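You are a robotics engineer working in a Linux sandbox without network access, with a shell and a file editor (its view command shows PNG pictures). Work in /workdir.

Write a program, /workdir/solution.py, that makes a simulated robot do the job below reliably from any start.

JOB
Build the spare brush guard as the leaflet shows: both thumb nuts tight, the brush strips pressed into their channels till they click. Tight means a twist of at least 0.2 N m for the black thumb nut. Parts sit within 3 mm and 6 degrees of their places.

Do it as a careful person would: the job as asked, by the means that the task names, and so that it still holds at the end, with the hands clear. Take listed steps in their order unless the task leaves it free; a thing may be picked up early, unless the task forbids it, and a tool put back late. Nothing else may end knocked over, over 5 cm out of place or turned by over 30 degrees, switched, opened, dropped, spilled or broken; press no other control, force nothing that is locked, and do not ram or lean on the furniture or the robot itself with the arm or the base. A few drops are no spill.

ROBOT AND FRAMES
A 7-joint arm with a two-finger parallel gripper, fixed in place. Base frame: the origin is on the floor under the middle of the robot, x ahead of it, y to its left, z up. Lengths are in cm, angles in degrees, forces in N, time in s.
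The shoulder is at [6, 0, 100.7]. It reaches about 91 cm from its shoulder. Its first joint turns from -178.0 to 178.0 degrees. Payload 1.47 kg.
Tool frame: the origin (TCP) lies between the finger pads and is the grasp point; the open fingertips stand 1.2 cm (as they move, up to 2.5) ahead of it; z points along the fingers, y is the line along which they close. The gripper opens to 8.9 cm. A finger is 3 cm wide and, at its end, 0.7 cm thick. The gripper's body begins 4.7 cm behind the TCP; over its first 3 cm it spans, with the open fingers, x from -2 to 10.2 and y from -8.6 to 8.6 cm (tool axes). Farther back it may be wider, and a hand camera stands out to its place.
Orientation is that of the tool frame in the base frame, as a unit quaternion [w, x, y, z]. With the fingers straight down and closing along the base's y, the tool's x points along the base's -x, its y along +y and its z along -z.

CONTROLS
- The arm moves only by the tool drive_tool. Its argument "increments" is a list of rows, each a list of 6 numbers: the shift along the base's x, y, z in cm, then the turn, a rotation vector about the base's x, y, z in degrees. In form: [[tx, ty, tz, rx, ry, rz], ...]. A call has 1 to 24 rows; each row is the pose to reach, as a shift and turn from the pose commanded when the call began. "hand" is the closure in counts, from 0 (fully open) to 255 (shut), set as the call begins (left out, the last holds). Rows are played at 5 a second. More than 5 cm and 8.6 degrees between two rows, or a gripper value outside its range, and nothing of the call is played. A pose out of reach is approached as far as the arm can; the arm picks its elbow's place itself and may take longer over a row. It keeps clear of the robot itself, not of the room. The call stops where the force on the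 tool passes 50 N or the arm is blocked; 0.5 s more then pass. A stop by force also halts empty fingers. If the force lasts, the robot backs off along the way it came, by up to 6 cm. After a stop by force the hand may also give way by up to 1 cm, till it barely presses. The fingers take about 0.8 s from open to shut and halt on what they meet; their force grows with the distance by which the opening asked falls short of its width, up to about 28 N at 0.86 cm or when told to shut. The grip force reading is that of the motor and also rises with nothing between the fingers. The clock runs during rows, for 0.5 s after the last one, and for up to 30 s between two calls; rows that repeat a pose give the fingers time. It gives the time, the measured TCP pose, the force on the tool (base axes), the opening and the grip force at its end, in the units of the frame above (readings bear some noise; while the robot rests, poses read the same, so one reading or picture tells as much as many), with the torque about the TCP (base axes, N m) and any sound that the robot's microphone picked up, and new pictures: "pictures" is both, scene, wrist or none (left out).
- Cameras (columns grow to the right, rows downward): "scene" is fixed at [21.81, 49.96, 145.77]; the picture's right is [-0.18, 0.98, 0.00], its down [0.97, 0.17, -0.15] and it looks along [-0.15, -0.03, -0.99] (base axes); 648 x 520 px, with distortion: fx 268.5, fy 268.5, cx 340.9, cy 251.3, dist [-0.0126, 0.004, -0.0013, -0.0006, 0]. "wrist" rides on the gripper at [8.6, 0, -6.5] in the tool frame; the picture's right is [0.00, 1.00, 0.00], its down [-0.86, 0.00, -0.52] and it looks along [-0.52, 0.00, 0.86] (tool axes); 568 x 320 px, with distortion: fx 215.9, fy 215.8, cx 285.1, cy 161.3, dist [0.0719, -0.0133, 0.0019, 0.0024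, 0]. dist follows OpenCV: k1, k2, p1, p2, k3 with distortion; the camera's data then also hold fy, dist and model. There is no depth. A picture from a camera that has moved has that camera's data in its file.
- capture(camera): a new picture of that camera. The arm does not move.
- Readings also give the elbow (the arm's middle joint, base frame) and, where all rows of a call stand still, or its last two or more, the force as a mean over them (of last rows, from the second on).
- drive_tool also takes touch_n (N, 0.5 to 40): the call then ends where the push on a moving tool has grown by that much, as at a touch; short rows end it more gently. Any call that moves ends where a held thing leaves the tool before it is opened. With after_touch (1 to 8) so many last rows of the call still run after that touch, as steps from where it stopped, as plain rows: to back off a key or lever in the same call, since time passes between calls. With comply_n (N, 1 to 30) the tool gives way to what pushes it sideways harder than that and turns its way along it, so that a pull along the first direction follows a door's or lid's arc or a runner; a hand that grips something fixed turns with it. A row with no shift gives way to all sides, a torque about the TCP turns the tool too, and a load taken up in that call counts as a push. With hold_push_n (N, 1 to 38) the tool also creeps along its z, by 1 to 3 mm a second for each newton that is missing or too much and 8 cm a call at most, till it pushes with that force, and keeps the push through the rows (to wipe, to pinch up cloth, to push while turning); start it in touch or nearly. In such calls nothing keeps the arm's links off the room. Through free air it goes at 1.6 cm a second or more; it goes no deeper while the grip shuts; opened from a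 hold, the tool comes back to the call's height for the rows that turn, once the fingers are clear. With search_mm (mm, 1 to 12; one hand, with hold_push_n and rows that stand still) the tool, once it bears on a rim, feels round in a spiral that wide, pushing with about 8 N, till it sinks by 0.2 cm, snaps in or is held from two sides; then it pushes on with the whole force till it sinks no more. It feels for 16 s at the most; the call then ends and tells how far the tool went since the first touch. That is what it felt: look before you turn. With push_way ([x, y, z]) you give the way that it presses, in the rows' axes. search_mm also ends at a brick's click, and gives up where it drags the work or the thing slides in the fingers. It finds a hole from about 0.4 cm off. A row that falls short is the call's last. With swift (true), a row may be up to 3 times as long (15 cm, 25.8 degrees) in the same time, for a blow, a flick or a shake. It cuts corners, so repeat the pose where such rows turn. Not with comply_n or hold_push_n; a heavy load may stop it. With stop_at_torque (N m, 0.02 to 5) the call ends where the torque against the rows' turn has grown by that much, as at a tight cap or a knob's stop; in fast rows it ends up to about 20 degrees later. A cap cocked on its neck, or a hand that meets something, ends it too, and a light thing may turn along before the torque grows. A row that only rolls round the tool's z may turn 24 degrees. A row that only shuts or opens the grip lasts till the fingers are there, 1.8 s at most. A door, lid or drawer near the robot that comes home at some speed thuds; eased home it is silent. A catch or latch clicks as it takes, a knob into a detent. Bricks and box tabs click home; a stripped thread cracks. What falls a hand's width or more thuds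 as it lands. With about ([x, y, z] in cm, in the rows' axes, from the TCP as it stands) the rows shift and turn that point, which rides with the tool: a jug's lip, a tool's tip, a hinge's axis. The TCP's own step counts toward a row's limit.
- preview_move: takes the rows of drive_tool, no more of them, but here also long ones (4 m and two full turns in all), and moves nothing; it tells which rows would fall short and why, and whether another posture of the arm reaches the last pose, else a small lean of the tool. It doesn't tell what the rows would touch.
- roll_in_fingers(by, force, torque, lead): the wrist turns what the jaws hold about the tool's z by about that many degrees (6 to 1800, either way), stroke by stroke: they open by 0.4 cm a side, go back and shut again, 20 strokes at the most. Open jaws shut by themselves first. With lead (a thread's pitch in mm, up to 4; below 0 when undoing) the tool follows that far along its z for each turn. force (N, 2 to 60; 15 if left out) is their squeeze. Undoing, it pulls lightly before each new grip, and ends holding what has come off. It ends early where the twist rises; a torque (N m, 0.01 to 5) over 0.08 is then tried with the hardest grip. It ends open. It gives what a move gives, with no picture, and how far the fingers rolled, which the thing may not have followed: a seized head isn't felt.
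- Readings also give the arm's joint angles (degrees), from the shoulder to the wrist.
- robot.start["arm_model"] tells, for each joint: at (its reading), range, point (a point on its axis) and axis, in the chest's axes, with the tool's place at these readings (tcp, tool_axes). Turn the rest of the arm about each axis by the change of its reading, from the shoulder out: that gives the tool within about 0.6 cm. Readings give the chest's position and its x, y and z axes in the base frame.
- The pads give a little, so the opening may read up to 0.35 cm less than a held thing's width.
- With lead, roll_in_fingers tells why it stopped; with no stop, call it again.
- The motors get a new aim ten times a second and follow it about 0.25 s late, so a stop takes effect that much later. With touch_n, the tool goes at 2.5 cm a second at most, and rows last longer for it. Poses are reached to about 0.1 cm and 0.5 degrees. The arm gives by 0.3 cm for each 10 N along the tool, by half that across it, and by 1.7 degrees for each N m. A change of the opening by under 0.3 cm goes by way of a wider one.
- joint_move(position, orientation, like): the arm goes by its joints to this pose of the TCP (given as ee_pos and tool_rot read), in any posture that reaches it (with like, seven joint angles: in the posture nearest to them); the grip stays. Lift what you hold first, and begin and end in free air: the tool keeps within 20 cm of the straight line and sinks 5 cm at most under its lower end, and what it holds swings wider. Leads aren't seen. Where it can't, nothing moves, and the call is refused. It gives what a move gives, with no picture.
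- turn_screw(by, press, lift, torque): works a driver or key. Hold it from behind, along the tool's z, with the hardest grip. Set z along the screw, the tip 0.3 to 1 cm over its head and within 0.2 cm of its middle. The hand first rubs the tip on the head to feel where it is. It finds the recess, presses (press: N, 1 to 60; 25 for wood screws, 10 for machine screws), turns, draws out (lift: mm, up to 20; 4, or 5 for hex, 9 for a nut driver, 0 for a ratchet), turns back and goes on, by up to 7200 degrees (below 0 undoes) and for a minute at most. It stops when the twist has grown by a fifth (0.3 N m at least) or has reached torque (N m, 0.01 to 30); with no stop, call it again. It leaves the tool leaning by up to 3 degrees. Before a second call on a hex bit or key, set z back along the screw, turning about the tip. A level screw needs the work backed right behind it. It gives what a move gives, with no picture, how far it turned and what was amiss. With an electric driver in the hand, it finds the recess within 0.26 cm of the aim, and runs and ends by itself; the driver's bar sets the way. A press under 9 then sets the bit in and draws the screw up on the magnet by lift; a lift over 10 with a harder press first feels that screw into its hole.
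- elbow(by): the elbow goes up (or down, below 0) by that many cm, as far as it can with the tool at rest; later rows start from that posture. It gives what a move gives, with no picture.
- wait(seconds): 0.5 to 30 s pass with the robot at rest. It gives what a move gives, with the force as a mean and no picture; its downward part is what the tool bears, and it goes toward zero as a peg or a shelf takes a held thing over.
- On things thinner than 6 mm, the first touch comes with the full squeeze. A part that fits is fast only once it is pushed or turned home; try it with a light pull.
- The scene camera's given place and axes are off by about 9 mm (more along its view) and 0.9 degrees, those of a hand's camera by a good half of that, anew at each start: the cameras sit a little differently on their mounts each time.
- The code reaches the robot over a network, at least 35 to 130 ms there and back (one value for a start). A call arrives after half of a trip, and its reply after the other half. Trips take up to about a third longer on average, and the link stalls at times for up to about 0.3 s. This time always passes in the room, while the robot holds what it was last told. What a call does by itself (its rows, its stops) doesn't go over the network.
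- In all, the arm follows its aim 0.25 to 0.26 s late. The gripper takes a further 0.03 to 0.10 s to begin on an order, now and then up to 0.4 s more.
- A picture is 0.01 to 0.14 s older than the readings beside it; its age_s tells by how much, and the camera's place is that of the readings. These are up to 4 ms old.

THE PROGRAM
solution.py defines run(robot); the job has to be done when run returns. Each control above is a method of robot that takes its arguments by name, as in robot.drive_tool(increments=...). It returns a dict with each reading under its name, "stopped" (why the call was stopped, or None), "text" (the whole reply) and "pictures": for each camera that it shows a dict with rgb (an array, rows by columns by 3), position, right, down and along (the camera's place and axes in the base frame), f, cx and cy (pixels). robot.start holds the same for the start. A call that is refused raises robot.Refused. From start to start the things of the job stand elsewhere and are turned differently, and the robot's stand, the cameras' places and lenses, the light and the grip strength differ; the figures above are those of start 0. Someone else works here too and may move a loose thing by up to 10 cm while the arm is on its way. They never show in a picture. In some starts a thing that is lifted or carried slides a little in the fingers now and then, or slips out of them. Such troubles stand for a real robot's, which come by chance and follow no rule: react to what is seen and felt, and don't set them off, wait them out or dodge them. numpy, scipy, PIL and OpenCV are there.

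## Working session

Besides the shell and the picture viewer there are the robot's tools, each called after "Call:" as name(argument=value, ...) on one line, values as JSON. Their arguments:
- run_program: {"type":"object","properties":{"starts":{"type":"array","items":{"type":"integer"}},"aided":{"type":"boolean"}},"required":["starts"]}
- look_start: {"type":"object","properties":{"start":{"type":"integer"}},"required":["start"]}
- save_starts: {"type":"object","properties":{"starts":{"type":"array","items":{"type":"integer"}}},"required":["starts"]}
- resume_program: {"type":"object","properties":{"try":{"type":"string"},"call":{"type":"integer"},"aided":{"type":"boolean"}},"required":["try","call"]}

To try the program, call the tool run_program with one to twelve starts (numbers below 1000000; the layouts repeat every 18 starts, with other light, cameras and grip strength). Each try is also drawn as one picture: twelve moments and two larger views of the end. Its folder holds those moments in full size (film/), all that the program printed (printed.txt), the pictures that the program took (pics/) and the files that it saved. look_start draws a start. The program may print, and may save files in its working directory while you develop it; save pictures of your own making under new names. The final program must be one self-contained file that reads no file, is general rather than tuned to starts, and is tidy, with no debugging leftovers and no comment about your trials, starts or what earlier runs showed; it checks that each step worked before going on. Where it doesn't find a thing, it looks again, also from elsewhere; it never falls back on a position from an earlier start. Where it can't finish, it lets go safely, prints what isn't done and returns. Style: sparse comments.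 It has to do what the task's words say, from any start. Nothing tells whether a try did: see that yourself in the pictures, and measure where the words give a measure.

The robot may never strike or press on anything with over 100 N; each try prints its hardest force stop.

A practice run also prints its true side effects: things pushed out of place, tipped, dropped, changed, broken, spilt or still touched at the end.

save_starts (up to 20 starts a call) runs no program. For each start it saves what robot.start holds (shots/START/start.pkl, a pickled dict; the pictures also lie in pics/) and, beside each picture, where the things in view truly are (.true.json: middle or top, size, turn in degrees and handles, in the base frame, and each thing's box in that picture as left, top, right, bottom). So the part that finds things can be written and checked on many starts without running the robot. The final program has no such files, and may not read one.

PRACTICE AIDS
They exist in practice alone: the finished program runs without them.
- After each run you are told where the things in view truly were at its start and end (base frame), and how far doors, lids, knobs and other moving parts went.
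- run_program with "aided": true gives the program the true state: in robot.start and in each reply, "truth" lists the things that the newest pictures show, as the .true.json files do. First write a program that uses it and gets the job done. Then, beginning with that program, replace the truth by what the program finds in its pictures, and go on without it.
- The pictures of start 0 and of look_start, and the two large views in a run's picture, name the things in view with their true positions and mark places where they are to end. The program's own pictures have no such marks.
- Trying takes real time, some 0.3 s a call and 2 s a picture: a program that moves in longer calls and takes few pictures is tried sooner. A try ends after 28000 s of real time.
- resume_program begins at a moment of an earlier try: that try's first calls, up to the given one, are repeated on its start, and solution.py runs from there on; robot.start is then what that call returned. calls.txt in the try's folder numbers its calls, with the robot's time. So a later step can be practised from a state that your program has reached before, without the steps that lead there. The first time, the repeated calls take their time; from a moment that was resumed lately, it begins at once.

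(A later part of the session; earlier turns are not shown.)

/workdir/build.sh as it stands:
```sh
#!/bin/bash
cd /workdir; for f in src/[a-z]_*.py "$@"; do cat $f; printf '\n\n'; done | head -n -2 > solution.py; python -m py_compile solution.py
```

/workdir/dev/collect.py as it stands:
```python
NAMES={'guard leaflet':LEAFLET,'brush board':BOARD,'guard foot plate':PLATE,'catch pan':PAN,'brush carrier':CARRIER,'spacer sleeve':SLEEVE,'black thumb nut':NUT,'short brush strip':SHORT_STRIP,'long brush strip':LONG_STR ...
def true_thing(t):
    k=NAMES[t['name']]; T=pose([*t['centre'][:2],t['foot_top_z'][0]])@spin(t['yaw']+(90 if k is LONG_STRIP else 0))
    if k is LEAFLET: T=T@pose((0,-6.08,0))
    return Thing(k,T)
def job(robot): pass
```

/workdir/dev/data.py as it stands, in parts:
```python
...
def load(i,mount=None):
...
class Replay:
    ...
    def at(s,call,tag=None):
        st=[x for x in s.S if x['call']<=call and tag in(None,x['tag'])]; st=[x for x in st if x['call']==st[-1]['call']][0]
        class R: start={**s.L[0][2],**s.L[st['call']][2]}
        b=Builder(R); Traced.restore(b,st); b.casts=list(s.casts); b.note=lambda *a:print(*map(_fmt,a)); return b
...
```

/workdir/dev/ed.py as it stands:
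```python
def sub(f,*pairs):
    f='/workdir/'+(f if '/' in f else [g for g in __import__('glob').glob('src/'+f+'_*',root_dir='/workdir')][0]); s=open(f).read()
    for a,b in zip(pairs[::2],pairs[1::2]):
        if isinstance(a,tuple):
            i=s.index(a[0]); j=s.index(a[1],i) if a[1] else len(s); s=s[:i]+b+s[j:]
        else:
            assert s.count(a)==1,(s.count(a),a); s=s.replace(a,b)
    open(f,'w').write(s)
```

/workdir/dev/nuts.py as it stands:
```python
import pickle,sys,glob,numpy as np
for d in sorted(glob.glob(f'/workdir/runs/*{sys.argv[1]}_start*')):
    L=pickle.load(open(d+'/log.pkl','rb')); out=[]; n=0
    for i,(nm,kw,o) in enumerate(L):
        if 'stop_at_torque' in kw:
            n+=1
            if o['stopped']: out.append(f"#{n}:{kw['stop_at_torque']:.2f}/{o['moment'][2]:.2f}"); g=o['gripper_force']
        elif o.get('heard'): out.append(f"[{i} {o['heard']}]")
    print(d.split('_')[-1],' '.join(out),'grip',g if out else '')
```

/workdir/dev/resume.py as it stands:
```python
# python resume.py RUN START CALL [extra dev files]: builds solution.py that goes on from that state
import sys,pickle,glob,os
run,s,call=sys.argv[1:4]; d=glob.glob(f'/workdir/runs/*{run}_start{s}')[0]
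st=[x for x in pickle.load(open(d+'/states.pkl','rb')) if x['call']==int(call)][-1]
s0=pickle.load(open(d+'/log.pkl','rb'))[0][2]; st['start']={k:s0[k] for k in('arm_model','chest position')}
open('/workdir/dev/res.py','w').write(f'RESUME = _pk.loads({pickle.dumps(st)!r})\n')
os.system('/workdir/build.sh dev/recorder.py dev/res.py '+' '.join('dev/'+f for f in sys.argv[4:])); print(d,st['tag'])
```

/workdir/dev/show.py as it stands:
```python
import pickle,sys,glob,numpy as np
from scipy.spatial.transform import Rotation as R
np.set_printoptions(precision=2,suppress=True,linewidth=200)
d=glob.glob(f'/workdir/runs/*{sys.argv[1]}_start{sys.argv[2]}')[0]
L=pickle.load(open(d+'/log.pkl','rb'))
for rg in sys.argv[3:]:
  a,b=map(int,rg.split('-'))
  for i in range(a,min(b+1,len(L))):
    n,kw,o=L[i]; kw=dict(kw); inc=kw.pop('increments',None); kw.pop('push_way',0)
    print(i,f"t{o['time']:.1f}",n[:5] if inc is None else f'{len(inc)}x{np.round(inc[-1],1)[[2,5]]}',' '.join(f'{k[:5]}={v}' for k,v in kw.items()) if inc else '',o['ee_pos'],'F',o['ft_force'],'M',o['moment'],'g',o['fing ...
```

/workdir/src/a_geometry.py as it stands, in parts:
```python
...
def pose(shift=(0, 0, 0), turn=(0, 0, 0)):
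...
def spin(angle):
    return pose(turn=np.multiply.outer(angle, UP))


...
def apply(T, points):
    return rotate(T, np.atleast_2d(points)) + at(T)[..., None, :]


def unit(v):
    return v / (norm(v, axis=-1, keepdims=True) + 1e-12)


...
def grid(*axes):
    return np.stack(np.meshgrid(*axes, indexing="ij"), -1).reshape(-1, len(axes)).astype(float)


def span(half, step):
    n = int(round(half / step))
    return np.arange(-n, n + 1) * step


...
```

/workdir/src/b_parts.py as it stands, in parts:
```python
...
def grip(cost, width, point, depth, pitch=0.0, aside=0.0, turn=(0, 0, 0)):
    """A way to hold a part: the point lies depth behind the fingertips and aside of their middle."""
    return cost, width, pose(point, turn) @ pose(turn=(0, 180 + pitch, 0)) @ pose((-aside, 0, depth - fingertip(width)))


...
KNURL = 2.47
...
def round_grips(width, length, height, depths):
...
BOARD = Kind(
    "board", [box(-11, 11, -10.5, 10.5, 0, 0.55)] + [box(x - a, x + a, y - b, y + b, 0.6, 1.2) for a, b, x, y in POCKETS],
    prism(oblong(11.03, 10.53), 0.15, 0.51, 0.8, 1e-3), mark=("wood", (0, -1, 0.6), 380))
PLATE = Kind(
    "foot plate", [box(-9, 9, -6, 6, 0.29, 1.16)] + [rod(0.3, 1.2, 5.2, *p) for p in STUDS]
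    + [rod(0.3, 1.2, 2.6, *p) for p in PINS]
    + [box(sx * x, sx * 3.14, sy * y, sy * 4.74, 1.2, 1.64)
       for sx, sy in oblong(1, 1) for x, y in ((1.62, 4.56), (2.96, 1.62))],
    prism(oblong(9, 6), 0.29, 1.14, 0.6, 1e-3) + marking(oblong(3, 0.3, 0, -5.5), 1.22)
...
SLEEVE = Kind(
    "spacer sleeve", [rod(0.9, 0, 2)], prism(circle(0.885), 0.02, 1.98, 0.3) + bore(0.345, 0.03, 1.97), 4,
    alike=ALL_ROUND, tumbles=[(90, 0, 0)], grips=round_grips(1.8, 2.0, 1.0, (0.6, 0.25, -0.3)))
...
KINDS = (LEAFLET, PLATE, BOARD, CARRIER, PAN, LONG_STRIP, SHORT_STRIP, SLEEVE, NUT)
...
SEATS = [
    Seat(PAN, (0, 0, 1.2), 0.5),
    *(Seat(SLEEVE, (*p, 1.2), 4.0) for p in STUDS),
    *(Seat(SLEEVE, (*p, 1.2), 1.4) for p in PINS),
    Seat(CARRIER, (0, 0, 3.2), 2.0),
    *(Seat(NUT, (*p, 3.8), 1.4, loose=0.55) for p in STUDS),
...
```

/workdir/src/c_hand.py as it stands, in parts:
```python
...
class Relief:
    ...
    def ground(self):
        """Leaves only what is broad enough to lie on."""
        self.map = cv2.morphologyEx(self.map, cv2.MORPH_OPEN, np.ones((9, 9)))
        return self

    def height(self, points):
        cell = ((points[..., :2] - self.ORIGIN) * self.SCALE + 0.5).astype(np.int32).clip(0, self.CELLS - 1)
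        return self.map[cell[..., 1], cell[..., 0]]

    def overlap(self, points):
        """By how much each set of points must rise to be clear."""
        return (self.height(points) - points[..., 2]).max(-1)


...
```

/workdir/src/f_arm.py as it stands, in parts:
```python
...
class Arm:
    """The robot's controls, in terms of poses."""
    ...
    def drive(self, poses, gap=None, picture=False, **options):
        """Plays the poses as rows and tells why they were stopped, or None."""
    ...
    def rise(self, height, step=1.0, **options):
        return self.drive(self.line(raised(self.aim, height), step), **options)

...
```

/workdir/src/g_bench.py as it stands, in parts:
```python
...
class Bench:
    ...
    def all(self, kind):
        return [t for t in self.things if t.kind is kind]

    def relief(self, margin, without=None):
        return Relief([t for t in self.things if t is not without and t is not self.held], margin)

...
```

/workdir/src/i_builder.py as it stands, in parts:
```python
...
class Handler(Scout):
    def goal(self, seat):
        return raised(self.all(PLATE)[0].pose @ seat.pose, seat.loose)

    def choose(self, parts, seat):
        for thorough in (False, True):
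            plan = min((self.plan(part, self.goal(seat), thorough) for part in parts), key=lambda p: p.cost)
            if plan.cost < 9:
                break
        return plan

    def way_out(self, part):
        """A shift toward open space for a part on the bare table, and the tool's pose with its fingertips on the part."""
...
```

```bash
cd /workdir/dev && cat > t42.py <<'E'
# offline: how often a round part that has rolled up against something has a grip
from data import *
import time, multiprocessing as mp
def cases(start):
    R=Replay(32,start); rng=np.random.default_rng(start); out=[]
    S=[s for s in R.S if s['tag']=='fill' and s['held'] is not None and len(s['done']) in (1,2,3,4,6,7)]
    for n in range(int(sys.argv[1])):
        want=(1,2,3,4) if n%2 else (6,7)
        C=[s for s in S if len(s['done']) in want]; st=C[rng.integers(len(C))]
        b=R.at(st['call'],'fill'); part=b.held; b.held=None; seat=SEATS[len(st['done'])]; k=part.kind
        a,g=part.middle,at(b.goal(seat)); rel=b.relief(0,part); ground=b.relief(0,part).ground()
        while True:
            p=a+(g-a)*min(1,rng.uniform(0,1.3))+np.r_[rng.normal(0,3,2),0]
            rest=k.rests[rng.choice(len(k.rests),p=(.3,.7) if k is SLEEVE else (.1,.3,.4,.2))]
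            T=pose((*p[:2],ground.height(p)))@spin(rng.uniform(0,360))@rest
            if rel.overlap(apply(T,k.skin))>0.02: continue
            d=np.r_[unit(rng.normal(size=2)),0]*.05; hit=False
            for _ in range(120):
                if rel.overlap(apply(pose(d)@T,k.skin))>0.02: hit=True; break
                if abs(ground.height(at(T)+d*8)-ground.height(p))>.1: break
                T=pose(d)@T
            if hit: break
        part.pose=T
        plan=b.choose([part],seat); how='grip'
        if np.isinf(plan.cost):
            try: b.way_out(part); how='drag'
            except Trouble: how='none'
        out.append((start,k.name,how,round(float(plan.cost)) if how=='grip' else 0,apply(inv(b.all(PLATE)[0].pose),part.middle)[0],(inv(b.all(PLATE)[0].pose)@T)[:3,2],apply(inv(b.all(BOARD)[0].pose),part.middle)[0],st['call'],T))
    return out
if __name__=='__main__':
    t=time.time()
    with mp.Pool(2) as P: A=sum(P.map(cases,range(69,81)),[])
    pickle.dump(A,open('/workdir/data/t42.pkl','wb'))
    print(collections.Counter((a[1],a[2]) for a in A),time.time()-t)
    for a in sorted(A,key=lambda a:(a[1],a[2],round(a[4][2]))):
        if a[2]!='grip': print(*a[:3],*[x.round(1) for x in a[4:7]])
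E
OMP_NUM_THREADS=1 OPENBLAS_NUM_THREADS=1 timeout 560 python t42.py 16
```

```text
Counter({('spacer sleeve', 'grip'): 82, ('thumb nut', 'grip'): 43, ('thumb nut', 'none'): 34, ('thumb nut', 'drag'): 19, ('spacer sleeve', 'none'): 13, ('spacer sleeve', 'drag'): 1}) 290.439031124115
69 spacer sleeve drag [11.4  6.8  0.9] [-0.1  1.   0. ] [-11.6  13.3   0.9]
70 spacer sleeve none [-14.4  10.7   1. ] [0. 0. 1.] [-9.1 17.4  1. ]
72 spacer sleeve none [16.1  1.6  0.9] [-0.2 -1.   0. ] [-15.2  15.    0.9]
72 spacer sleeve none [ 14.7 -13.3   1.5] [-0.9 -0.4  0. ] [-4.3  4.7  1.5]
72 spacer sleeve none [24.2 -8.8  0.9] [-1.   0.3  0. ] [-2.  14.8  0.9]
73 spacer sleeve none [ 12.1 -15.9   1.5] [-0.5  0.9  0. ] [-3.8  4.6  1.5]
77 spacer sleeve none [12.5 14.   0.9] [0.5 0.9 0. ] [-16.4  15.5   0.9]
78 spacer sleeve none [12.  -0.3  0.9] [-0.3 -0.9  0. ] [-29.5  18.3   0.9]
78 spacer sleeve none [ 14.3 -30.3   1. ] [0. 0. 1.] [-1.2 28.4  1. ]
70 spacer sleeve none [-4.3  3.7  2.1] [ 0.5 -0.9  0. ] [-15.9   7.2   2.1]
71 spacer sleeve none [0.3 2.7 2.3] [ 0.6 -0.8  0. ] [-22.2   9.9   2.3]
75 spacer sleeve none [-1.1 -1.2  2.3] [-0.7  0.7  0. ] [-32.1  -0.4   2.3]
76 spacer sleeve none [4.2 1.1 2.1] [-0.8 -0.6  0. ] [-18.9   2.2   2.1]
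78 spacer sleeve none [ 4.5 -2.4  2.1] [0.8 0.7 0. ] [-25.5  11.7   2.1]
69 thumb nut drag [-10.2   3.8   0.9] [ 0. -0. -1.] [-33.4  13.8   0.8]
69 thumb nut drag [ 1.  -7.3  0.9] [ 0. -0. -1.] [-24.1   1.1   0.8]
71 thumb nut drag [-10.4  -0.5   0.8] [-0. -0. -1.] [-32.5   5.5   0.8]
73 thumb nut drag [10.4  3.2  0.9] [-0. -0. -1.] [-22.5   8.6   0.8]
73 thumb nut drag [-1.8 -7.3  0.9] [ 0. -0. -1.] [-16.1  -6.2   0.8]
73 thumb nut drag [9.3 7.3 0.9] [-0.  0. -1.] [-26.7   8.7   0.8]
73 thumb nut drag [10.3  6.2  0.9] [-0.  0. -1.] [-25.4   9.4   0.8]
74 thumb nut drag [-2.5 -7.3  0.9] [-0.  0. -1.] [-29.7   0.4   0.8]
74 thumb nut drag [ 4.3 -7.4  0.9] [-0. -0. -1.] [-23.   -0.5   0.8]
75 thumb nut drag [10.2  2.   1.1] [ 0.4 -0.7  0.6] [-26.3 -10.5   1.1]
75 thumb nut drag [10.4 -1.1  0.8] [-0.  0. -1.] [-29.2 -11.4   0.8]
75 thumb nut drag [-0.3  7.4  0.8] [-0. -0. -1.] [-23.6   1.    0.8]
79 thumb nut drag [-7.  -7.3  0.8] [ 0. -0. -1.] [-30.9  -3.4   0.8]
79 thumb nut drag [14.   7.2  0.8] [ 0. -0. -1.] [-10.4  11.8   0.8]
79 thumb nut drag [27.7  6.7  0.8] [-0.  0. -1.] [ 3.3 11.8  0.8]
79 thumb nut drag [31.6  6.5  0.8] [-0.  0. -1.] [ 7.2 11.8  0.8]
80 thumb nut drag [  9.9 -14.4   1.3] [ 0.3 -1.   0. ] [-8.6 11.5  1.2]
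80 thumb nut drag [-6.5 -7.3  0.8] [ 0.  0. -1.] [-16.3  -4.7   0.8]
80 thumb nut drag [-1.9  7.4  1.3] [-0.5 -0.9  0. ] [-30.8   0.6   1.2]
69 thumb nut none [-5.7  7.4  1.3] [ 1.  -0.2  0. ] [-28.4  16.7   1.3]
69 thumb nut none [4.9 9.5 0.9] [ 0.  0. -1.] [-17.6  17.1   0.8]
70 thumb nut none [ 2.8 26.1  1.4] [ 0. -0. -1.] [6.7 0.1 1.4]
70 thumb nut none [ 2.8 17.7  1.4] [-0. -0. -1.] [-1.7  0.3  1.4]
70 thumb nut none [ 2.7 10.5  1.4] [ 0.  0. -1.] [-8.9  0.3  1.4]
71 thumb nut none [14.5 -4.3  1.3] [0. 0. 1.] [-7.5  4.3  1.4]
71 thumb nut none [27.5 -5.2  1.3] [ 0.  0. -1.] [5.7 4.8 1.4]
71 thumb nut none [13.   7.7  1. ] [-0.7  0.3  0.6] [-10.2  16.1   1.1]
73 thumb nut none [19.9  0.2  0.9] [0. 0. 1.] [-16.9  16.8   0.8]
75 thumb nut none [-13.2   0.3   1.3] [-0.9 -0.4  0. ] [-33.6  11.8   1.2]
76 thumb nut none [ 0.7 10.7  1.4] [ 0.  0. -1.] [-9.   4.8  1.4]
76 thumb nut none [ 0.1 14.   1.4] [ 0.  0. -1.] [-5.6  4.8  1.4]
77 thumb nut none [ 6.8 12.1  0.8] [ 0.  0. -1.] [-22.4  15.5   0.8]
78 thumb nut none [10.5  0.6  1.3] [-0.7  0.7  0. ] [-30.   16.6   1.2]
79 thumb nut none [ 8.3 11.2  1.1] [-0.7 -0.4  0.6] [-16.2  15.7   1.1]
70 thumb nut none [ 2.4 12.9  1.8] [-0.9 -0.5  0. ] [-6.5  0.4  1.8]
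72 thumb nut none [ 11.8 -10.1   1.6] [-0.1  0.8  0.6] [-8.7  4.5  1.6]
73 thumb nut none [-1.4 -0.2  2.5] [ 0.5 -0.6  0.6] [-22.8  -3.7   2.4]
74 thumb nut none [-1.2 -1.2  2.2] [-0. -0. -1.] [-27.7   6.3   2.2]
74 thumb nut none [-1.2  1.9  2.5] [ 0.1 -0.8  0.6] [-27.3   9.4   2.4]
80 thumb nut none [0.5 2.1 2.5] [ 0.3 -0.7  0.6] [-25.5   2.7   2.5]
74 thumb nut none [-1.1  1.4  2.7] [-0.8  0.6  0. ] [-27.2   8.8   2.6]
78 thumb nut none [ 1.4 -1.3  2.6] [-0.9  0.4  0. ] [-25.6   8.4   2.6]
78 thumb nut none [-1.1 -1.5  2.6] [-0.1  1.   0. ] [-24.8   6.1   2.6]
78 thumb nut none [1.4 0.4 2.6] [-0.7  0.7  0. ] [-27.3   7.9   2.6]
79 thumb nut none [ 1.3 -0.6  2.6] [ 1.  -0.2  0. ] [-22.8   3.6   2.6]
69 thumb nut none [-6.1 -2.2  4.6] [ 0.  0. -1.] [-30.2   7.2   4.6]
72 thumb nut none [-6.1  1.7  4.6] [-0. -0. -1.] [-29.1  -2.3   4.6]
72 thumb nut none [ 4.2 -2.4  4.6] [ 0. -0. -1.] [-19.4   3.3   4.6]
73 thumb nut none [-5.9 -5.   4.6] [-0. -0. -1.] [-19.5  -9.5   4.6]
76 thumb nut none [5.5 5.1 4.6] [-0.  0. -1.] [-15.2   0.6   4.6]
76 thumb nut none [7.  2.4 4.6] [-0.  0. -1.] [-18.   -0.5   4.6]
76 thumb nut none [-7.3  2.5  4.6] [-0. -0. -1.] [-16.2  13.7   4.6]
77 thumb nut none [4.6 2.9 4.6] [ 0. -0. -1.] [-27.5   7.5   4.7]
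```

```bash
cd /workdir/dev && python - <<'E'
from ed import sub
sub('b', """               for pitch, side, aside, depth in grid(range(30, 151, 15), (-1, 1), (-0.8, 0, 0.8), (0, 0.2, 0.45))]
    by_ends = [grip(12 - 8 * depth + 2 * abs(aside), length, (0, 0, length / 2), depth, 0, aside, (90, 0, 0))
               for aside, depth in grid((-1.1, 0, 1.1), (-0.1, 0.5))]
    return steep + slanted + by_ends
""", """               for pitch, side, aside, depth in grid(range(30, 151, 15), (-1, 1), (-0.8, 0, 0.8), (0, 0.2, 0.45))]
    by_ends = [grip(12 - 8 * depth + 2 * abs(aside), length, (0, 0, length / 2), depth, 0, aside, (90, 0, 0))
               for aside, depth in grid((-1.1, 0, 1.1), (-0.1, 0.5))]
    return steep + slanted + by_ends + pinches(width, height)


def pinches(width, height):
    \"\"\"Grips with the very tips or corners of the fingers, for a round part in a nook.\"\"\"
    return [grip(NOOK + 4 * abs(aside) - 20 * depth, width, (0, 0, height), depth, pitch, aside)
            for pitch, aside, depth in grid(range(0, 360, 15), span(1.5, 0.5), (-0.12, 0.15))]
""", """grips=round_grips(KNURL, 1.68, 1.2, (0.65, 0.3)))""", """
    grips=round_grips(KNURL, 1.68, 1.2, (0.65, 0.3)) + pinches(1.44, 0.35))""", """KNURL = 2.47
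""", """KNURL = 2.47
NOOK = 40  # grips that cost this much are a last resort
""")
sub('g', """    def plan(self, part, goal, thorough=True):""", """    def plan(self, part, goal, dearest):""",
"""        chosen = kind.grip_costs < (np.inf if thorough else 4)
""", """        chosen, thorough = kind.grip_costs < dearest, dearest > 4
""")
sub('i', """        for thorough in (False, True):
            plan = min((self.plan(part, self.goal(seat), thorough) for part in parts), key=lambda p: p.cost)
            if plan.cost < 9:
""", """        for dearest, enough in ((4, 9), (NOOK, np.inf), (np.inf, np.inf)):
            plan = min((self.plan(part, self.goal(seat), dearest) for part in parts), key=lambda p: p.cost)
            if plan.cost < enough:
""")
E
sed -i 's/, $/,/' ../src/b_parts.py
python - <<'E'
from data import *
for k in KINDS:
    if k.loose: print(k.name,len(k.grips),k.grip_costs.max(),(k.grip_costs<NOOK).sum())
E
OMP_NUM_THREADS=1 OPENBLAS_NUM_THREADS=1 timeout 2000 python t42.py 16
```

```text
brush carrier 18 7.0 18
catch pan 3 4.0 3
long brush strip 124 24.7 124
short brush strip 230 24.7 230
spacer sleeve 549 48.4 285
thumb nut 870 48.4 342
Counter({('spacer sleeve', 'grip'): 90, ('thumb nut', 'grip'): 86, ('thumb nut', 'none'): 10, ('spacer sleeve', 'none'): 5, ('spacer sleeve', 'drag'): 1}) 570.6963796615601
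69 spacer sleeve drag [11.4  6.8  0.9] [-0.1  1.   0. ] [-11.6  13.3   0.9]
72 spacer sleeve none [24.2 -8.8  0.9] [-1.   0.3  0. ] [-2.  14.8  0.9]
73 spacer sleeve none [ 12.1 -15.9   1.5] [-0.5  0.9  0. ] [-3.8  4.6  1.5]
78 spacer sleeve none [12.  -0.3  0.9] [-0.3 -0.9  0. ] [-29.5  18.3   0.9]
78 spacer sleeve none [ 14.3 -30.3   1. ] [0. 0. 1.] [-1.2 28.4  1. ]
70 spacer sleeve none [-4.3  3.7  2.1] [ 0.5 -0.9  0. ] [-15.9   7.2   2.1]
69 thumb nut none [-5.7  7.4  1.3] [ 1.  -0.2  0. ] [-28.4  16.7   1.3]
71 thumb nut none [13.   7.7  1. ] [-0.7  0.3  0.6] [-10.2  16.1   1.1]
79 thumb nut none [ 8.3 11.2  1.1] [-0.7 -0.4  0.6] [-16.2  15.7   1.1]
73 thumb nut none [-1.4 -0.2  2.5] [ 0.5 -0.6  0.6] [-22.8  -3.7   2.4]
74 thumb nut none [-1.2 -1.2  2.2] [-0. -0. -1.] [-27.7   6.3   2.2]
74 thumb nut none [-1.2  1.9  2.5] [ 0.1 -0.8  0.6] [-27.3   9.4   2.4]
80 thumb nut none [0.5 2.1 2.5] [ 0.3 -0.7  0.6] [-25.5   2.7   2.5]
78 thumb nut none [ 1.4 -1.3  2.6] [-0.9  0.4  0. ] [-25.6   8.4   2.6]
78 thumb nut none [-1.1 -1.5  2.6] [-0.1  1.   0. ] [-24.8   6.1   2.6]
78 thumb nut none [1.4 0.4 2.6] [-0.7  0.7  0. ] [-27.3   7.9   2.6]
```

```bash
cd /workdir/dev && python - <<'E'
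from ed import sub
sub('b', """ + pinches(width, height)
""", """ + pinches(width, height, range(0, 360, 15))
""", "def pinches(width, height):", "def pinches(width, height, pitches):",
"grid(range(0, 360, 15), span(1.5, 0.5), (-0.12, 0.15))]", "grid(pitches, span(1.35, 0.45), (-0.12, 0.12))]",
"pinches(1.44, 0.35))", "pinches(1.44, 0.35, (165, 180, 195)))")
E
grep -n "NUT = Kind" -A6 ../src/b_parts.py; python resume.py 032 70 195
```

```text
197:NUT = Kind(
198-    "thumb nut", [rod(1.25, 0.7, 1.66), rod(0.72, 0, 0.7)],
199-    prism(circle(1.255, sides=32), 0.71, 1.61, 0.3) + prism(circle(0.74, sides=16), 0, 0.7, 0.3) + bore(0.31, 0, 1.7), 2,
200-    swatch=("black", grid((-0.5, 0.5), (-0.5, 0.5), (0.9, 1.2, 1.5))),
201-    alike=ALL_ROUND, tumbles=[(180, 0, 0), (90, 0, 0), (52, 0, 0)],
202-    grips=round_grips(KNURL, 1.68, 1.2, (0.65, 0.3)) + pinches(1.44, 0.35, (165, 180, 195)))
203-SHORT_STRIP = strip_kind("short brush strip", 2, 2.93)
/workdir/runs/032_start70 fill
```

Call:
resume_program(try="032_start70", call=195)

```text
start 70: the program ran to its end; ended at 689 s after 130 calls; force stops 0; side effects: none; picture: runs/033_start70/film.png
truly, at the start (base frame, cm): guard foot plate middle [35.7, 35.2, 76.6], turned -131.0 degrees; catch pan middle [9.5, 51.7, 74.8], turned -38.0 degrees; spacer sleeve middle [19.1, 35.2, 75.0], turned -38.0 degrees; spacer sleeve middle [58.3, 23.2, 75.6], turned 94.0 degrees; spacer sleeve middle [48.0, 7.2, 75.6], turned 172.0 degrees; spacer sleeve middle [67.8, 22.3, 75.0], turned 76.0 degrees; brush carrier middle [23.2, 55.8, 74.7], turned -47.0 degrees; black thumb nut middle [40.0, 14.1, 75.4], turned -82.0 degrees; black thumb nut middle [55.4, 6.7, 74.8], turned -111.0 degrees; long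 brush strip middle [50.4, 28.1, 77.9], turned -133.0 degrees; short brush strip middle [45.7, 25.3, 77.9], turned -43.0 degrees; short brush strip middle [53.7, 17.8, 77.9], turned -43.0 degrees; guard leaflet middle [44.8, 56.6, 88.7], turned -44.0 degrees
truly, at the end (base frame, cm): guard foot plate middle [35.7, 34.9, 76.6], turned -132.0 degrees; catch pan middle [35.6, 34.9, 76.0], turned 48.0 degrees; brush carrier middle [35.7, 34.8, 77.9], turned -132.0 degrees; black thumb nut middle [43.3, 37.3, 78.6], turned -126.0 degrees; black thumb nut middle [34.1, 27.2, 78.6], turned -29.0 degrees; long brush strip middle [38.3, 37.7, 81.2], turned -132.0 degrees; short brush strip middle [32.6, 37.6, 81.2], turned 48.0 degrees; short brush strip middle [38.7, 32.1, 81.2], turned 48.0 degrees; guard leaflet middle [44.8, 56.6, 88.7], turned -44.0 degrees; brush board middle [48.0, 19.7, 74.6], turned -43.0 degrees
truly, parts that move: sample box left back ear turns from 90 (shut) to 0 (open) degrees: 0 at the start, 0 to 0 on the way, 0 at the end; sample box left side turns from 90 (shut) to 0 (open) degrees: 0 at the start, 0 to 0 on the way, 0 at the end
The brush guard is built.
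real 197 cpu 18
```

```bash
cd /workdir/dev && grep -v " there" ../runs/033_start70/notes.txt | head -24; echo; grep -n "" ../runs/032_start78/notes.txt | awk -F: '{print $2":"$3}' | awk '$1>=325 && $1<=365' | cut -c1-170; python show.py 32 78 330-343; echo;  awk '$1>=20 && $1<=80' ../runs/032_start69/notes.txt | cut -c1-150
```

```text
0 t412 fill 7
0 t412 plan thumb nut 75.10 [ 36.95  24.61  77.86   0.     0.   -41.82] stop (array([22.6 , 49.17, 75.25]), array([-0.95,  0.3 ,  0.  ]))
13 t453  in hand [0. 0. 0.] [0. 0. 0.] (array([0.47]), array([66.]))
17 t458 fill 7
17 t458 plan thumb nut 8.85 [ 20.16  49.95  76.96 -18.29 -57.15 -17.74] stop None
20 t464 plan thumb nut 8.83 [ 20.34  50.3   76.96 -18.69 -57.02 -18.15] stop None
24 t471 fill 7
25 t476  in hand [-0.01  0.   -0.02] [-0.   -1.96 -0.  ] (array([0.54]), array([54.]))
29 t482 fill 7
79 t581 inspect thumb nut 0.84 [ 0.02  0.11 -0.04] 1.37
79 t581 fill 8
79 t581 plan long brush strip 3.85 [ 50.41  28.13  78.19   0.     0.   -43.05] stop None
84 t592 fill 8
85 t595  in hand [0. 0. 0.] [0. 0. 0.] (array([0.65]), array([17.]))
91 t608 fill 8
95 t615 inspect long brush strip 0.56 [ 0.   -0.06 -0.17] 1.74
95 t615 fill 9
95 t615 plan short brush strip 0.08 [ 53.73  17.77  78.19   0.     0.   -43.05] stop None
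101 t627 fill 9
102 t631  in hand [0. 0. 0.] [0. 0. 0.] (array([0.89]), array([9.]))
107 t643 fill 9
112 t650 inspect short brush strip 0.67 [-0.    0.    0.11] 0.49
112 t650 fill 10
112 t650 plan short brush strip 0.16 [ 45.69  25.28  78.19   0.     0.   -43.05] stop None

326 t633  there short brush strip True [0. 0.] 0.57 46:
329 t639 fill 9:
331 t646  in hand [0. 0. 0.] [0. 0. 0.] (array([0.56]), array([9.])):
331 t646  there brush carrier True [-0.02 -0.03] 1.00 98:
337 t663  in hand [0. 0. 0.] [0. 0. 0.] (array([0.44]), array([9.])):
342 t675 TROUBLE the short brush strip did not go home:
348 t685  there brush carrier True [ 0.03 -0.02] 0.85 229:
348 t685 found short brush strip 0.67 [15.22 49.88 77.15] [ 0.03 -0.03  1.  ]:
348 t685 fill 9:
348 t685 plan short brush strip 0.11 [ 46.05  17.82  78.19   0.     0.   -44.46] stop None:
350 t692  there short brush strip True [0. 0.] 0.83 46:
353 t698 fill 9:
354 t704  in hand [0. 0. 0.] [0. 0. 0.] (array([0.44]), array([9.])):
354 t704  there brush carrier True [-0.03  0.03] 0.99 98:
360 t717 fill 9:
365 t725  there brush carrier True [-0.03 -0.  ] 0.93 135:
365 t725 inspect short brush strip 0.62 [-0.09  0.02 -0.1 ] 2.90:
365 t725 fill 10:
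365 t725 plan short brush strip 0.37 [15.22 49.88 77.46  1.46  1.47 45.05] stop None:
330 t644.5 24x[  9.1 104.4]  [30.92, 37.3, 88.37] F [0.3, 0.1, -0.7] M [0.0, -0.04, -0.01] g 0.97   
331 t645.5 2x[0.  1.3] pictu=wrist [30.32, 37.48, 88.43] F [-0.6, -0.3, -0.9] M [0.02, 0.0, 0.03] g 0.97   
332 t650.1 20x[-5.9  0.1] touch=3 [30.25, 37.42, 82.58] F [0.0, 0.7, -0.8] M [0.01, 0.0, 0.01] g 0.97   
333 t651.8 10x[-1.4 -0. ] touch=3.5 [30.28, 37.45, 82.13] F [-0.4, -0.2, -0.2] M [-0.01, 0.01, -0.01] g 0.97 in row 5: the force on the tool changed by  
334 t653.0 7x[-0.9 -0. ] touch=3.5 [30.29, 37.41, 82.13] F [0.1, 0.1, 0.5] M [-0.03, 0.04, -0.01] g 0.97 in row 3: the force on the tool changed by  
335 t655.4 3x[ 0. -0.] hold_=25 searc=4 [30.32, 37.6, 81.28] F [-0.2, 0.6, 0.9] M [-0.02, 0.02, -0.01] g 0.97 in row 3: it sank and bears again, or is h  [-0.01, 0.13, -0.81]
336 t659.6 18x[ 7.2 -0. ] touch=15 [30.39, 37.6, 88.45] F [-0.1, -0.1, -0.5] M [0.05, -0.01, -0.01] g 0.97   
337 t663.3 14x[ -4.7 -16.2] pictu=wrist [15.28, 49.9, 83.69] F [1.0, -0.3, 0.5] M [-0.03, -0.01, 0.03] g 0.97   
338 t664.2 1x[ 0. -0.]  [15.29, 49.89, 83.7] F [0.5, -0.6, -0.5] M [0.02, -0.02, -0.01] g 0.97   
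339 t669.6 24x[-4.7 -0. ] touch=2.5 [15.26, 49.95, 79.07] F [0.7, 0.1, -0.1] M [-0.03, -0.03, -0.02] g 0.97   
340 t672.1 8x[-1.6 -0. ] touch=2.5 [15.28, 49.93, 77.49] F [-0.8, 0.2, 0.3] M [0.01, 0.01, 0.02] g 0.97 in row 8: the force on the tool changed by  
341 t673.1 1x[0. 0.] hand=198 [15.28, 49.93, 77.49] F [0.3, -0.3, 0.4] M [0.0, -0.01, 0.03] g 2.01   
342 t675.2 8x[7.8 0. ]  [15.2, 49.93, 85.28] F [-0.5, -0.4, 0.4] M [0.02, 0.03, -0.04] g 2.01   
343 t676.8 joint  [12.71, 49.44, 94.69] F [0.1, -0.1, -0.4] M [-0.02, 0.02, 0.02] g 2.01   

20 t39 fill 0
20 t39 plan catch pan 0.74 [ 30.83  42.78  76.84  -0.    -0.   114.71] stop None
22 t51  there catch pan True [-0.04  0.03] 0.85 142
25 t57 fill 0
26 t59 TROUBLE the arm was stopped on its way: stopped in row 8: the held thing left the tool; the commanded pose is now the measured one
34 t72  there foot plate True [-0.    0.01] 0.94 520
34 t72  there brush carrier True [-0.01 -0.  ] 0.94 295
34 t72  there long brush strip True [0. 0.] 0.93 105
34 t72  there short brush strip True [0. 0.] 0.78 92
34 t72  there spacer sleeve True [-0.01  0.  ] 0.97 172
34 t72  there thumb nut True [-0.02 -0.04] 0.99 156
34 t72 found catch pan 0.95 [32.57 43.69 74.83] [0. 0. 1.]
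34 t72 fill 0
34 t72 plan catch pan 0.72 [ 32.57  43.69  76.84  -0.    -0.   106.02] stop None
36 t75  there catch pan False [0. 0.] 0.01 142
42 t85  there foot plate True [ 0.01 -0.01] 0.92 409
42 t85  there brush carrier True [-0.01 -0.01] 0.95 241
42 t85  there short brush strip True [0. 0.] 0.89 75
42 t85  there spacer sleeve True [-0.01 -0.03] 0.97 173
42 t85  there thumb nut True [-0.   -0.02] 0.99 152
42 t85  there catch pan False [0. 0.] 0.00 434
42 t85 found catch pan 0.94 [27.64 45.86 74.83] [0. 0. 1.]
42 t85 TROUBLE the catch pan is not where it was
48 t98  there foot plate True [ 0.01 -0.01] 0.92 430
48 t98  there brush carrier True [-0.   -0.01] 0.93 222
48 t98  there short brush strip True [0. 0.] 0.91 86
48 t98  there spacer sleeve True [0. 0.] 0.96 169
48 t98  there thumb nut True [ 0.01 -0.  ] 0.98 150
48 t98  there catch pan True [ 0.01 -0.  ] 0.94 409
48 t98 fill 0
48 t98 plan catch pan 0.71 [ 27.65  45.85  76.84  -0.    -0.   105.98] stop None
50 t101  there catch pan True [-0.03  0.06] 0.89 142
53 t106 fill 0
54 t109 TROUBLE the arm was stopped on its way: stopped in row 7: the held thing left the tool; the commanded pose is now the measured one
62 t121  there foot plate True [-0.02  0.01] 0.94 484
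62 t121  there brush carrier True [-0.    0.02] 0.96 278
62 t121  there short brush strip True [0. 0.] 0.88 74
62 t121  there spacer sleeve True [-0.    0.01] 0.95 173
62 t121 found catch pan 0.94 [28.33 46.19 74.83] [0. 0. 1.]
62 t121 fill 0
62 t121 plan catch pan 0.71 [ 28.33  46.19  76.84  -0.    -0.   103.41] stop None
64 t124  there catch pan True [-0.01  0.04] 0.87 142
67 t130 fill 0
68 t133  in hand [ 0.   -0.01 -0.03] [-0.6  -0.16  0.06] (array([0.85]), array([107.]))
68 t133  there foot plate True [-0.05  0.07] 0.79 87
72 t139 fill 0
77 t146  there foot plate True [ 0.06 -0.07] 0.95 282
77 t146 inspect catch pan 0.88 [-0.05 -0.01 -0.06] 0.45
77 t146 fill 1
77 t146 plan spacer sleeve 4.12 [41.43 34.36 76.9  -0.    0.   45.8 ] stop None
79 t150  there spacer sleeve True [0.03 0.03] 0.82 60
```

```bash
cd /workdir/dev && python - <<'E'
import pickle,glob
L=pickle.load(open('/workdir/runs/032_start78/log.pkl','rb'))
print(L[335][2]['text'])
for d in sorted(glob.glob('/workdir/runs/0[23][235]_start*')):
    L=pickle.load(open(d+'/log.pkl','rb'))
    for i,(n,kw,o) in enumerate(L):
        if 'search_mm' in kw: print(d[-11:],i,kw['hold_push_n'],f"dt {o['time']-L[i-1][2]['time']:.1f}",L[i-1][2]['ee_pos'][2],o['ee_pos'][2],o.get('the tool went since the first touch'),(o['stopped'] or '')[18:50],o.get('heard'),o['gripper_force'])
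E
```

```text
time: 655.4
ee_pos: [30.32, 37.6, 81.28]
tool_rot: [0.001, 0.861, 0.509, 0.002]
ft_force: [-0.2, 0.6, 0.9]
mean force: [-1.45, -1.32, 9.15]
moment: [-0.02, 0.02, -0.01]
finger_gap: 0.97
gripper_force: 24.0
joint angles: [30.7, 11.3, 26.4, 132.8, -8.5, 37.2, 2.2]
elbow: [13.48, 7.3, 128.33]
joints allow a turn about the tool's z of: [180.0, -210.0]
the tool went since the first touch: [-0.01, 0.13, -0.81]
chest position: [-0.01, -0.02, 100.7]
chest axes: [[1.0, 0.0, 0.0], [0.0, 1.0, 0.0], [0.0, 0.0, 1.0]]
stopped in row 3: it sank and bears again, or is held from two sides; the commanded pose is now the measured one
022_start40 459 25 dt 3.1 82.02 81.36 [-0.01, -0.1, -0.62] it sank and bears again, or is h snap 27.8
022_start42 136 8 dt 17.6 81.76 81.08 [-0.15, -0.31, -0.04]  None 27.9
022_start42 312 25 dt 17.2 84.21 84.16 [0.15, 0.37, -0.01]  None 28.0
022_start44 321 25 dt 14.4 82.02 80.34 [0.44, -0.89, -1.65] it sank and bears again, or is h None 28.4
022_start44 351 25 dt 17.1 83.23 83.08 [0.0, 0.09, -0.12]  None 28.4
022_start44 373 25 dt 17.2 83.27 83.15 [-0.03, -0.03, -0.06]  None 27.9
022_start45 49 8 dt 4.1 80.81 78.14 [-0.01, -0.05, -1.93] it sank and bears again, or is h None 27.8
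022_start45 70 8 dt 9.8 81.93 78.06 [-0.1, -0.28, -0.06] it sank and bears again, or is h None 27.8
022_start45 133 8 dt 5.2 82.08 81.46 [-0.04, -0.04, -0.03] it sank and bears again, or is h None 27.8
022_start45 412 8 dt 17.8 82.45 81.58 [-0.1, -0.41, -0.19]  None 28.3
022_start45 524 25 dt 2.8 82.01 81.4 [-0.02, -0.04, -0.57] it sank and bears again, or is h snap 28.2
022_start45 540 25 dt 2.3 81.52 81.42 [-0.01, -0.04, -0.08] it sank and bears again, or is h snap 28.0
022_start46 139 8 dt 7.5 82.43 81.76 [-0.01, -0.08, -0.02] it sank and bears again, or is h None 27.7
022_start49 189 8 dt 2.3 82.26 81.59 [-0.05, -0.05, -0.64] it sank and bears again, or is h None 28.0
022_start49 279 25 dt 2.4 82.05 81.44 [-0.03, 0.0, -0.58] it sank and bears again, or is h snap 28.2
022_start50 30 8 dt 17.2 78.43 78.2 [-0.38, -0.24, -0.19]  None 27.5
022_start50 121 8 dt 18.4 82.35 80.33 [0.05, -0.46, -0.15]  None 27.8
022_start50 140 8 dt 2.9 82.11 81.43 [-0.11, -0.05, -0.68] it sank and bears again, or is h None 27.7
022_start51 148 8 dt 2.8 82.5 81.77 [-0.05, -0.13, -0.71] it sank and bears again, or is h None 27.4
023_start44 314 25 dt 1.9 81.6 81.49 [0.0, 0.06, -0.07] it sank and bears again, or is h snap 27.9
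023_start51 128 8 dt 2.7 82.06 81.35 [-0.03, -0.1, -0.67] it sank and bears again, or is h None 28.5
023_start51 333 8 dt 17.8 82.29 81.54 [-0.13, -0.39, -0.12]  None 27.7
023_start51 445 25 dt 2.4 81.46 81.33 [-0.01, -0.05, -0.08] it sank and bears again, or is h snap 28.3
025_start63 107 25 dt 17.2 84.0 83.69 [-0.14, 0.22, -0.25]  None 28.1
025_start63 130 25 dt 2.8 81.88 81.34 [-0.04, -0.03, -0.08] it sank and bears again, or is h snap 27.8
025_start63 147 25 dt 10.5 89.24 83.61 [0.05, 0.07, -5.59] it sank and bears again, or is h None 27.3
025_start63 185 25 dt 7.2 85.76 83.42 [1.01, -1.17, -2.32] it sank and bears again, or is h None 27.5
025_start64 105 25 dt 4.6 84.7 84.32 [0.2, 0.26, -0.33] it sank and bears again, or is h snap 22.6
025_start65 105 25 dt 13.3 84.12 82.33 [-0.16, 0.06, -1.77] it sank and bears again, or is h snap 23.8
025_start65 180 25 dt 2.4 81.83 81.52 [0.04, -0.03, -0.09] it sank and bears again, or is h snap 23.9
025_start66 108 25 dt 9.4 81.18 81.1 [-0.08, -0.02, -0.05] it sank and bears again, or is h None 20.8
025_start66 130 25 dt 2.9 81.84 81.24 [-0.09, -0.05, -0.56] it sank and bears again, or is h snap 20.9
025_start66 150 25 dt 7.6 89.04 82.93 [-0.87, -1.15, -6.07] it sank and bears again, or is h pop 21.0
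025_start66 186 25 dt 8.3 83.24 82.28 [-0.39, -0.58, -0.93] it sank and bears again, or is h snap 20.2
025_start67 56 8 dt 8.9 79.25 77.99 [-0.05, -0.15, -0.03] it sank and bears again, or is h None 28.0
025_start67 70 8 dt 7.5 79.28 78.08 [0.05, -0.14, -0.01] it sank and bears again, or is h None 28.3
025_start67 214 25 dt 1.8 81.41 81.32 [-0.04, -0.04, -0.07] it sank and bears again, or is h snap 28.1
025_start68 42 8 dt 4.5 81.98 78.14 [-0.06, -0.05, -3.85] it sank and bears again, or is h None 27.9
032_start69 87 8 dt 18.6 80.32 77.73 [-0.12, -0.14, -0.36]  None 20.1
032_start69 173 8 dt 3.1 82.13 81.35 [-0.09, -0.04, -0.72] it sank and bears again, or is h None 20.8
032_start69 433 25 dt 2.9 82.02 81.33 [-0.08, -0.14, -0.68] it sank and bears again, or is h snap 20.9
032_start70 30 8 dt 17.4 78.45 78.1 [-0.12, -0.2, -0.01]  None 28.2
032_start71 30 8 dt 17.2 78.85 78.28 [0.15, 0.02, -0.51]  None 28.1
032_start72 234 8 dt 2.9 82.14 81.41 [-0.03, -0.12, -0.7] it sank and bears again, or is h None 28.2
032_start72 346 25 dt 2.7 81.99 81.34 [-0.03, -0.1, -0.61] it sank and bears again, or is h snap 28.0
032_start72 376 25 dt 2.0 81.91 81.34 [-0.01, -0.04, -0.07] it sank and bears again, or is h snap 27.8
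032_start73 62 8 dt 4.7 82.02 78.09 [-0.06, -0.12, -3.92] it sank and bears again, or is h None 28.3
032_start74 30 8 dt 8.7 78.39 78.04 [-0.07, -0.19, -0.32] it sank and bears again, or is h None 28.2
032_start74 226 8 dt 2.4 82.14 81.46 [-0.04, -0.05, -0.65] it sank and bears again, or is h None 27.7
032_start75 79 8 dt 3.1 80.01 78.09 [0.01, -0.02, -1.89] it sank and bears again, or is h None 28.0
032_start75 393 25 dt 1.7 81.5 81.39 [-0.01, -0.04, -0.07] it sank and bears again, or is h snap 27.9
032_start76 259 8 dt 2.2 82.48 81.82 [-0.04, -0.07, -0.59] it sank and bears again, or is h None 27.8
032_start76 337 25 dt 2.1 81.92 81.33 [-0.05, -0.01, -0.08] it sank and bears again, or is h snap 28.4
032_start77 63 8 dt 9.9 81.91 78.08 [-0.06, -0.16, -0.01] it sank and bears again, or is h None 27.8
032_start77 81 8 dt 8.1 79.36 78.07 [0.0, -0.17, -0.01] it sank and bears again, or is h None 28.4
032_start77 117 8 dt 6.8 82.42 80.46 [-0.14, 0.02, -1.96] it sank and bears again, or is h None 27.5
032_start77 132 8 dt 2.6 82.09 81.38 [-0.03, -0.09, -0.68] it sank and bears again, or is h None 28.1
032_start77 419 25 dt 2.7 81.98 81.36 [-0.02, -0.06, -0.09] it sank and bears again, or is h snap 27.5
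032_start78 149 8 dt 17.4 82.09 81.23 [0.09, -0.25, -0.21]  None 23.1
032_start78 335 25 dt 2.4 82.13 81.28 [-0.01, 0.13, -0.81] it sank and bears again, or is h None 24.0
032_start78 358 25 dt 2.7 82.19 81.37 [0.01, 0.17, -0.83] it sank and bears again, or is h snap 23.5
032_start80 31 8 dt 9.9 78.36 78.03 [-0.12, -0.08, -0.31] it sank and bears again, or is h None 27.8
032_start80 320 25 dt 2.6 82.01 81.39 [-0.04, -0.04, -0.58] it sank and bears again, or is h snap 28.0
033_start70 89 25 dt 2.3 82.03 81.42 [0.01, -0.03, -0.06] it sank and bears again, or is h snap 27.9
033_start70 122 25 dt 1.7 81.44 81.34 [-0.05, 0.0, -0.08] it sank and bears again, or is h snap 27.7
```

```bash
cd /workdir/dev && python - <<'E'
from ed import sub
sub('f', '''        """Feels for the hole under the held part and pushes it in; the closing touch takes the load off."""
        if not self.drive([self.aim] * 3, hold_push_n=push, search_mm=4, push_way=[0, 0, -1]):
            self.rise(-0.5, 0.1, touch_n=2)
''', '''        """Feels for the hole under the held part and pushes it in; tells whether the hole was felt."""
        felt = bool(self.drive([self.aim] * 3, hold_push_n=push, search_mm=4, push_way=[0, 0, -1]))
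        if not felt:
            self.rise(-0.5, 0.1, touch_n=2)  # a stop by touch takes the load off
        return felt
''')
E
python resume.py 032 78 329
```

```text
/workdir/runs/032_start78 fill
```

Call:
resume_program(try="032_start78", call=329)

```text
start 78: the program ran to its end; ended at 705 s after 31 calls; force stops 0; side effects: none; picture: runs/034_start78/film.png
truly, at the start (base frame, cm): guard foot plate middle [33.8, 35.7, 76.6], turned 61.0 degrees; catch pan middle [12.2, 36.8, 74.8], turned 141.0 degrees; spacer sleeve middle [52.6, -2.1, 75.0], turned -75.0 degrees; spacer sleeve middle [42.4, 27.1, 75.0], turned -130.0 degrees; spacer sleeve middle [63.6, 16.6, 75.0], turned -90.0 degrees; spacer sleeve middle [19.7, 30.1, 75.0], turned -91.0 degrees; brush carrier middle [15.9, 52.7, 74.7], turned 119.0 degrees; black thumb nut middle [31.5, 13.5, 75.3], turned -134.0 degrees; black thumb nut middle [72.5, 16.9, 74.8], turned 1.0 degrees; long brush strip middle [50.7, 20.6, 77.9], turned -135.0 degrees; short brush strip middle [46.0, 17.9, 77.9], turned -45.0 degrees; short brush strip middle [53.8, 10.2, 77.9], turned -45.0 degrees
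truly, at the end (base frame, cm): guard foot plate middle [33.9, 35.5, 76.6], turned 61.0 degrees; catch pan middle [33.9, 35.5, 76.0], turned 61.0 degrees; brush carrier middle [33.9, 35.6, 77.9], turned 61.0 degrees; black thumb nut middle [33.6, 43.4, 78.6], turned 32.0 degrees; black thumb nut middle [27.1, 31.5, 78.6], turned -36.0 degrees; long brush strip middle [32.0, 32.1, 81.2], turned -119.0 degrees; short brush strip middle [37.5, 33.6, 81.2], turned 61.0 degrees; short brush strip middle [30.3, 37.5, 81.2], turned 61.0 degrees; guard leaflet middle [49.4, 46.6, 88.7], turned -45.0 degrees; brush board middle [48.1, 12.2, 74.6], turned -45.0 degrees
truly, parts that move: sample box left side turns from 90 (shut) to 0 (open) degrees: 0 at the start, 0 to 0 on the way, 0 at the end; sample box left lid wing turns from 90 (shut) to 0 (open) degrees: 0 at the start, 0 to 0 on the way, 0 at the end; sample box left back ear turns from 90 (shut) to 0 (open) degrees: 0 at the start, 0 to 0 on the way, 0 at the end
The brush guard is built.
real 52 cpu 2
```

```bash
cd /workdir/dev && python show.py 34 78 1-12; cat > t43.py <<'E'
import pickle,glob,sys,numpy as np
for d in sorted(glob.glob(f'/workdir/runs/{sys.argv[1]}_start*')):
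    for l in open(d+'/notes.txt'):
        if 'inspect' in l:
            a=l.replace('[',' ').replace(']',' ').split(); q,x,y,z,t=map(float,a[-5:])
            if q<.55 or max(np.hypot(x,y),abs(z))>.2 or t>4: print(d[-7:],l.strip())
E
python t43.py 032; python nuts.py 032 | cut -c1-220
```

```text
1 t644.5 24x[  9.1 104.4]  [30.85, 37.31, 88.41] F [-0.2, 0.6, -1.0] M [0.0, 0.0, 0.04] g 1.0   
2 t645.5 2x[0.  1.3] pictu=wrist [30.31, 37.49, 88.48] F [-0.2, -0.1, -0.7] M [-0.01, 0.03, 0.0] g 1.0   
3 t650.1 20x[-5.9  0.2] touch=3 [30.24, 37.41, 82.57] F [-0.4, -1.3, -0.8] M [0.03, 0.0, 0.01] g 1.0   
4 t651.8 10x[-1.4  0. ] touch=3.5 [30.26, 37.4, 82.12] F [0.2, 0.3, -0.1] M [-0.02, -0.01, 0.0] g 1.0 in row 5: the force on the tool changed by  
5 t653.3 7x[-0.9 -0. ] touch=3.5 [30.4, 37.46, 82.07] F [0.9, 1.0, 1.1] M [-0.02, 0.03, 0.0] g 1.0 in row 5: the force on the tool changed by  
6 t655.9 3x[ 0. -0.] hold_=25 searc=4 [30.32, 37.62, 81.31] F [-0.8, 0.4, 1.8] M [-0.08, 0.03, 0.0] g 1.0 in row 3: it sank and bears again, or is h snap [-0.03, 0.07, -0.64]
7 t656.9 1x[0. 0.] hand=198 [30.32, 37.61, 81.31] F [0.3, -0.9, 0.8] M [-0.02, 0.03, 0.03] g 1.99   
8 t659.0 8x[7.8 0. ]  [30.35, 37.6, 88.99] F [0.2, -0.3, 0.0] M [0.01, 0.01, 0.04] g 1.99   
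9 t659.8 1x[0.4 0. ]  [30.32, 37.6, 89.48] F [0.1, -0.3, 0.0] M [0.01, 0.0, 0.0] g 1.99   
10 t661.6 joint  [29.7, 37.36, 91.24] F [-0.1, -0.2, -0.6] M [-0.02, 0.01, 0.02] g 1.99   
11 t663.0 1x[ 0. -0.] hand=0 pictu=wrist [29.7, 37.35, 91.22] F [-0.7, 0.7, 0.1] M [0.0, -0.04, -0.02] g 8.84   
12 t665.7 joint  [30.55, 36.78, 91.21] F [-0.3, -0.1, -0.1] M [0.0, 0.01, 0.02] g 8.84   
start69 405 t701 inspect long brush strip 0.73 [0.   0.02 0.22] 1.13
start76 326 t610 inspect long brush strip 0.58 [ 0.02 -0.11 -0.25] 1.70
start76 344 t648 inspect short brush strip 0.49 [-0.05 -0.01  0.06] 0.53
start79 387 t765 inspect short brush strip 0.72 [-0.12  0.   -0.32] 1.52
start80 294 t547 inspect long brush strip 0.68 [-0.09  0.01 -0.21] 1.48
start80 327 t616 inspect short brush strip 0.53 [-0.04  0.04 -0.02] 1.17
start69 #21:0.26/-0.11 #22:0.26/-0.05 #42:0.26/-0.11 #43:0.26/-0.07 [399 snap] [413 snap] [433 snap] grip 20.6
start70 #8:0.26/-0.19 #9:0.26/-0.14 grip 27.4
start71 #18:0.26/-0.15 #19:0.26/-0.12 #41:0.26/-0.12 #42:0.26/-0.24 [359 snap] [373 snap] [392 snap] grip 27.9
start72 #9:0.26/-0.22 #10:0.26/-0.25 #29:0.26/-0.26 #30:0.26/-0.17 [346 snap] [361 snap] [376 snap] grip 27.3
start73 #9:0.26/-0.20 #10:0.26/-0.12 #19:0.26/-0.18 #20:0.26/-0.16 [247 snap] [261 snap] [276 snap] grip 28.1
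start74 #16:0.26/-0.29 #17:0.26/-0.15 #34:0.26/-0.15 #35:0.26/-0.12 [324 snap] [339 snap] [355 snap] grip 27.9
start75 #18:0.26/-0.25 #19:0.26/-0.20 #27:0.26/-0.09 #28:0.26/-0.16 [376 snap] [393 snap] [409 snap] grip 28.1
start76 #23:0.26/-0.10 #24:0.26/-0.25 #33:0.26/-0.15 #34:0.26/-0.08 [318 snap] [337 snap] [353 snap] grip 27.1
start77 #49:0.26/-0.17 #50:0.26/-0.21 #59:0.26/-0.24 #60:0.26/-0.29 [419 snap] [436 snap] [453 snap] grip 27.4
start78 #9:0.26/-0.02 #10:0.26/0.00 #28:0.26/-0.06 #29:0.26/-0.04 [318 snap] [358 snap] [374 snap] grip 23.6
start79 #11:0.26/-0.01 #12:0.26/-0.06 #29:0.26/-0.16 #30:0.26/-0.13 [324 snap] [365 snap] [381 snap] grip 27.8
start80 #9:0.26/-0.19 #10:0.26/-0.04 #27:0.26/-0.18 #28:0.26/-0.09 [287 snap] [303 snap] [320 snap] grip 27.5
```

```bash
cd /workdir/dev && cat > weak.py <<'E'
_feel = Arm.feel_in
Arm.feel_in = lambda s, push: _feel(s, 6 if push == 25 else push)
_press = Handler.press
Handler.press = lambda s, h: _press(s, h + 0.7)
E
python resume.py 032 78 329 weak.py
```

```text
/workdir/runs/032_start78 fill
```

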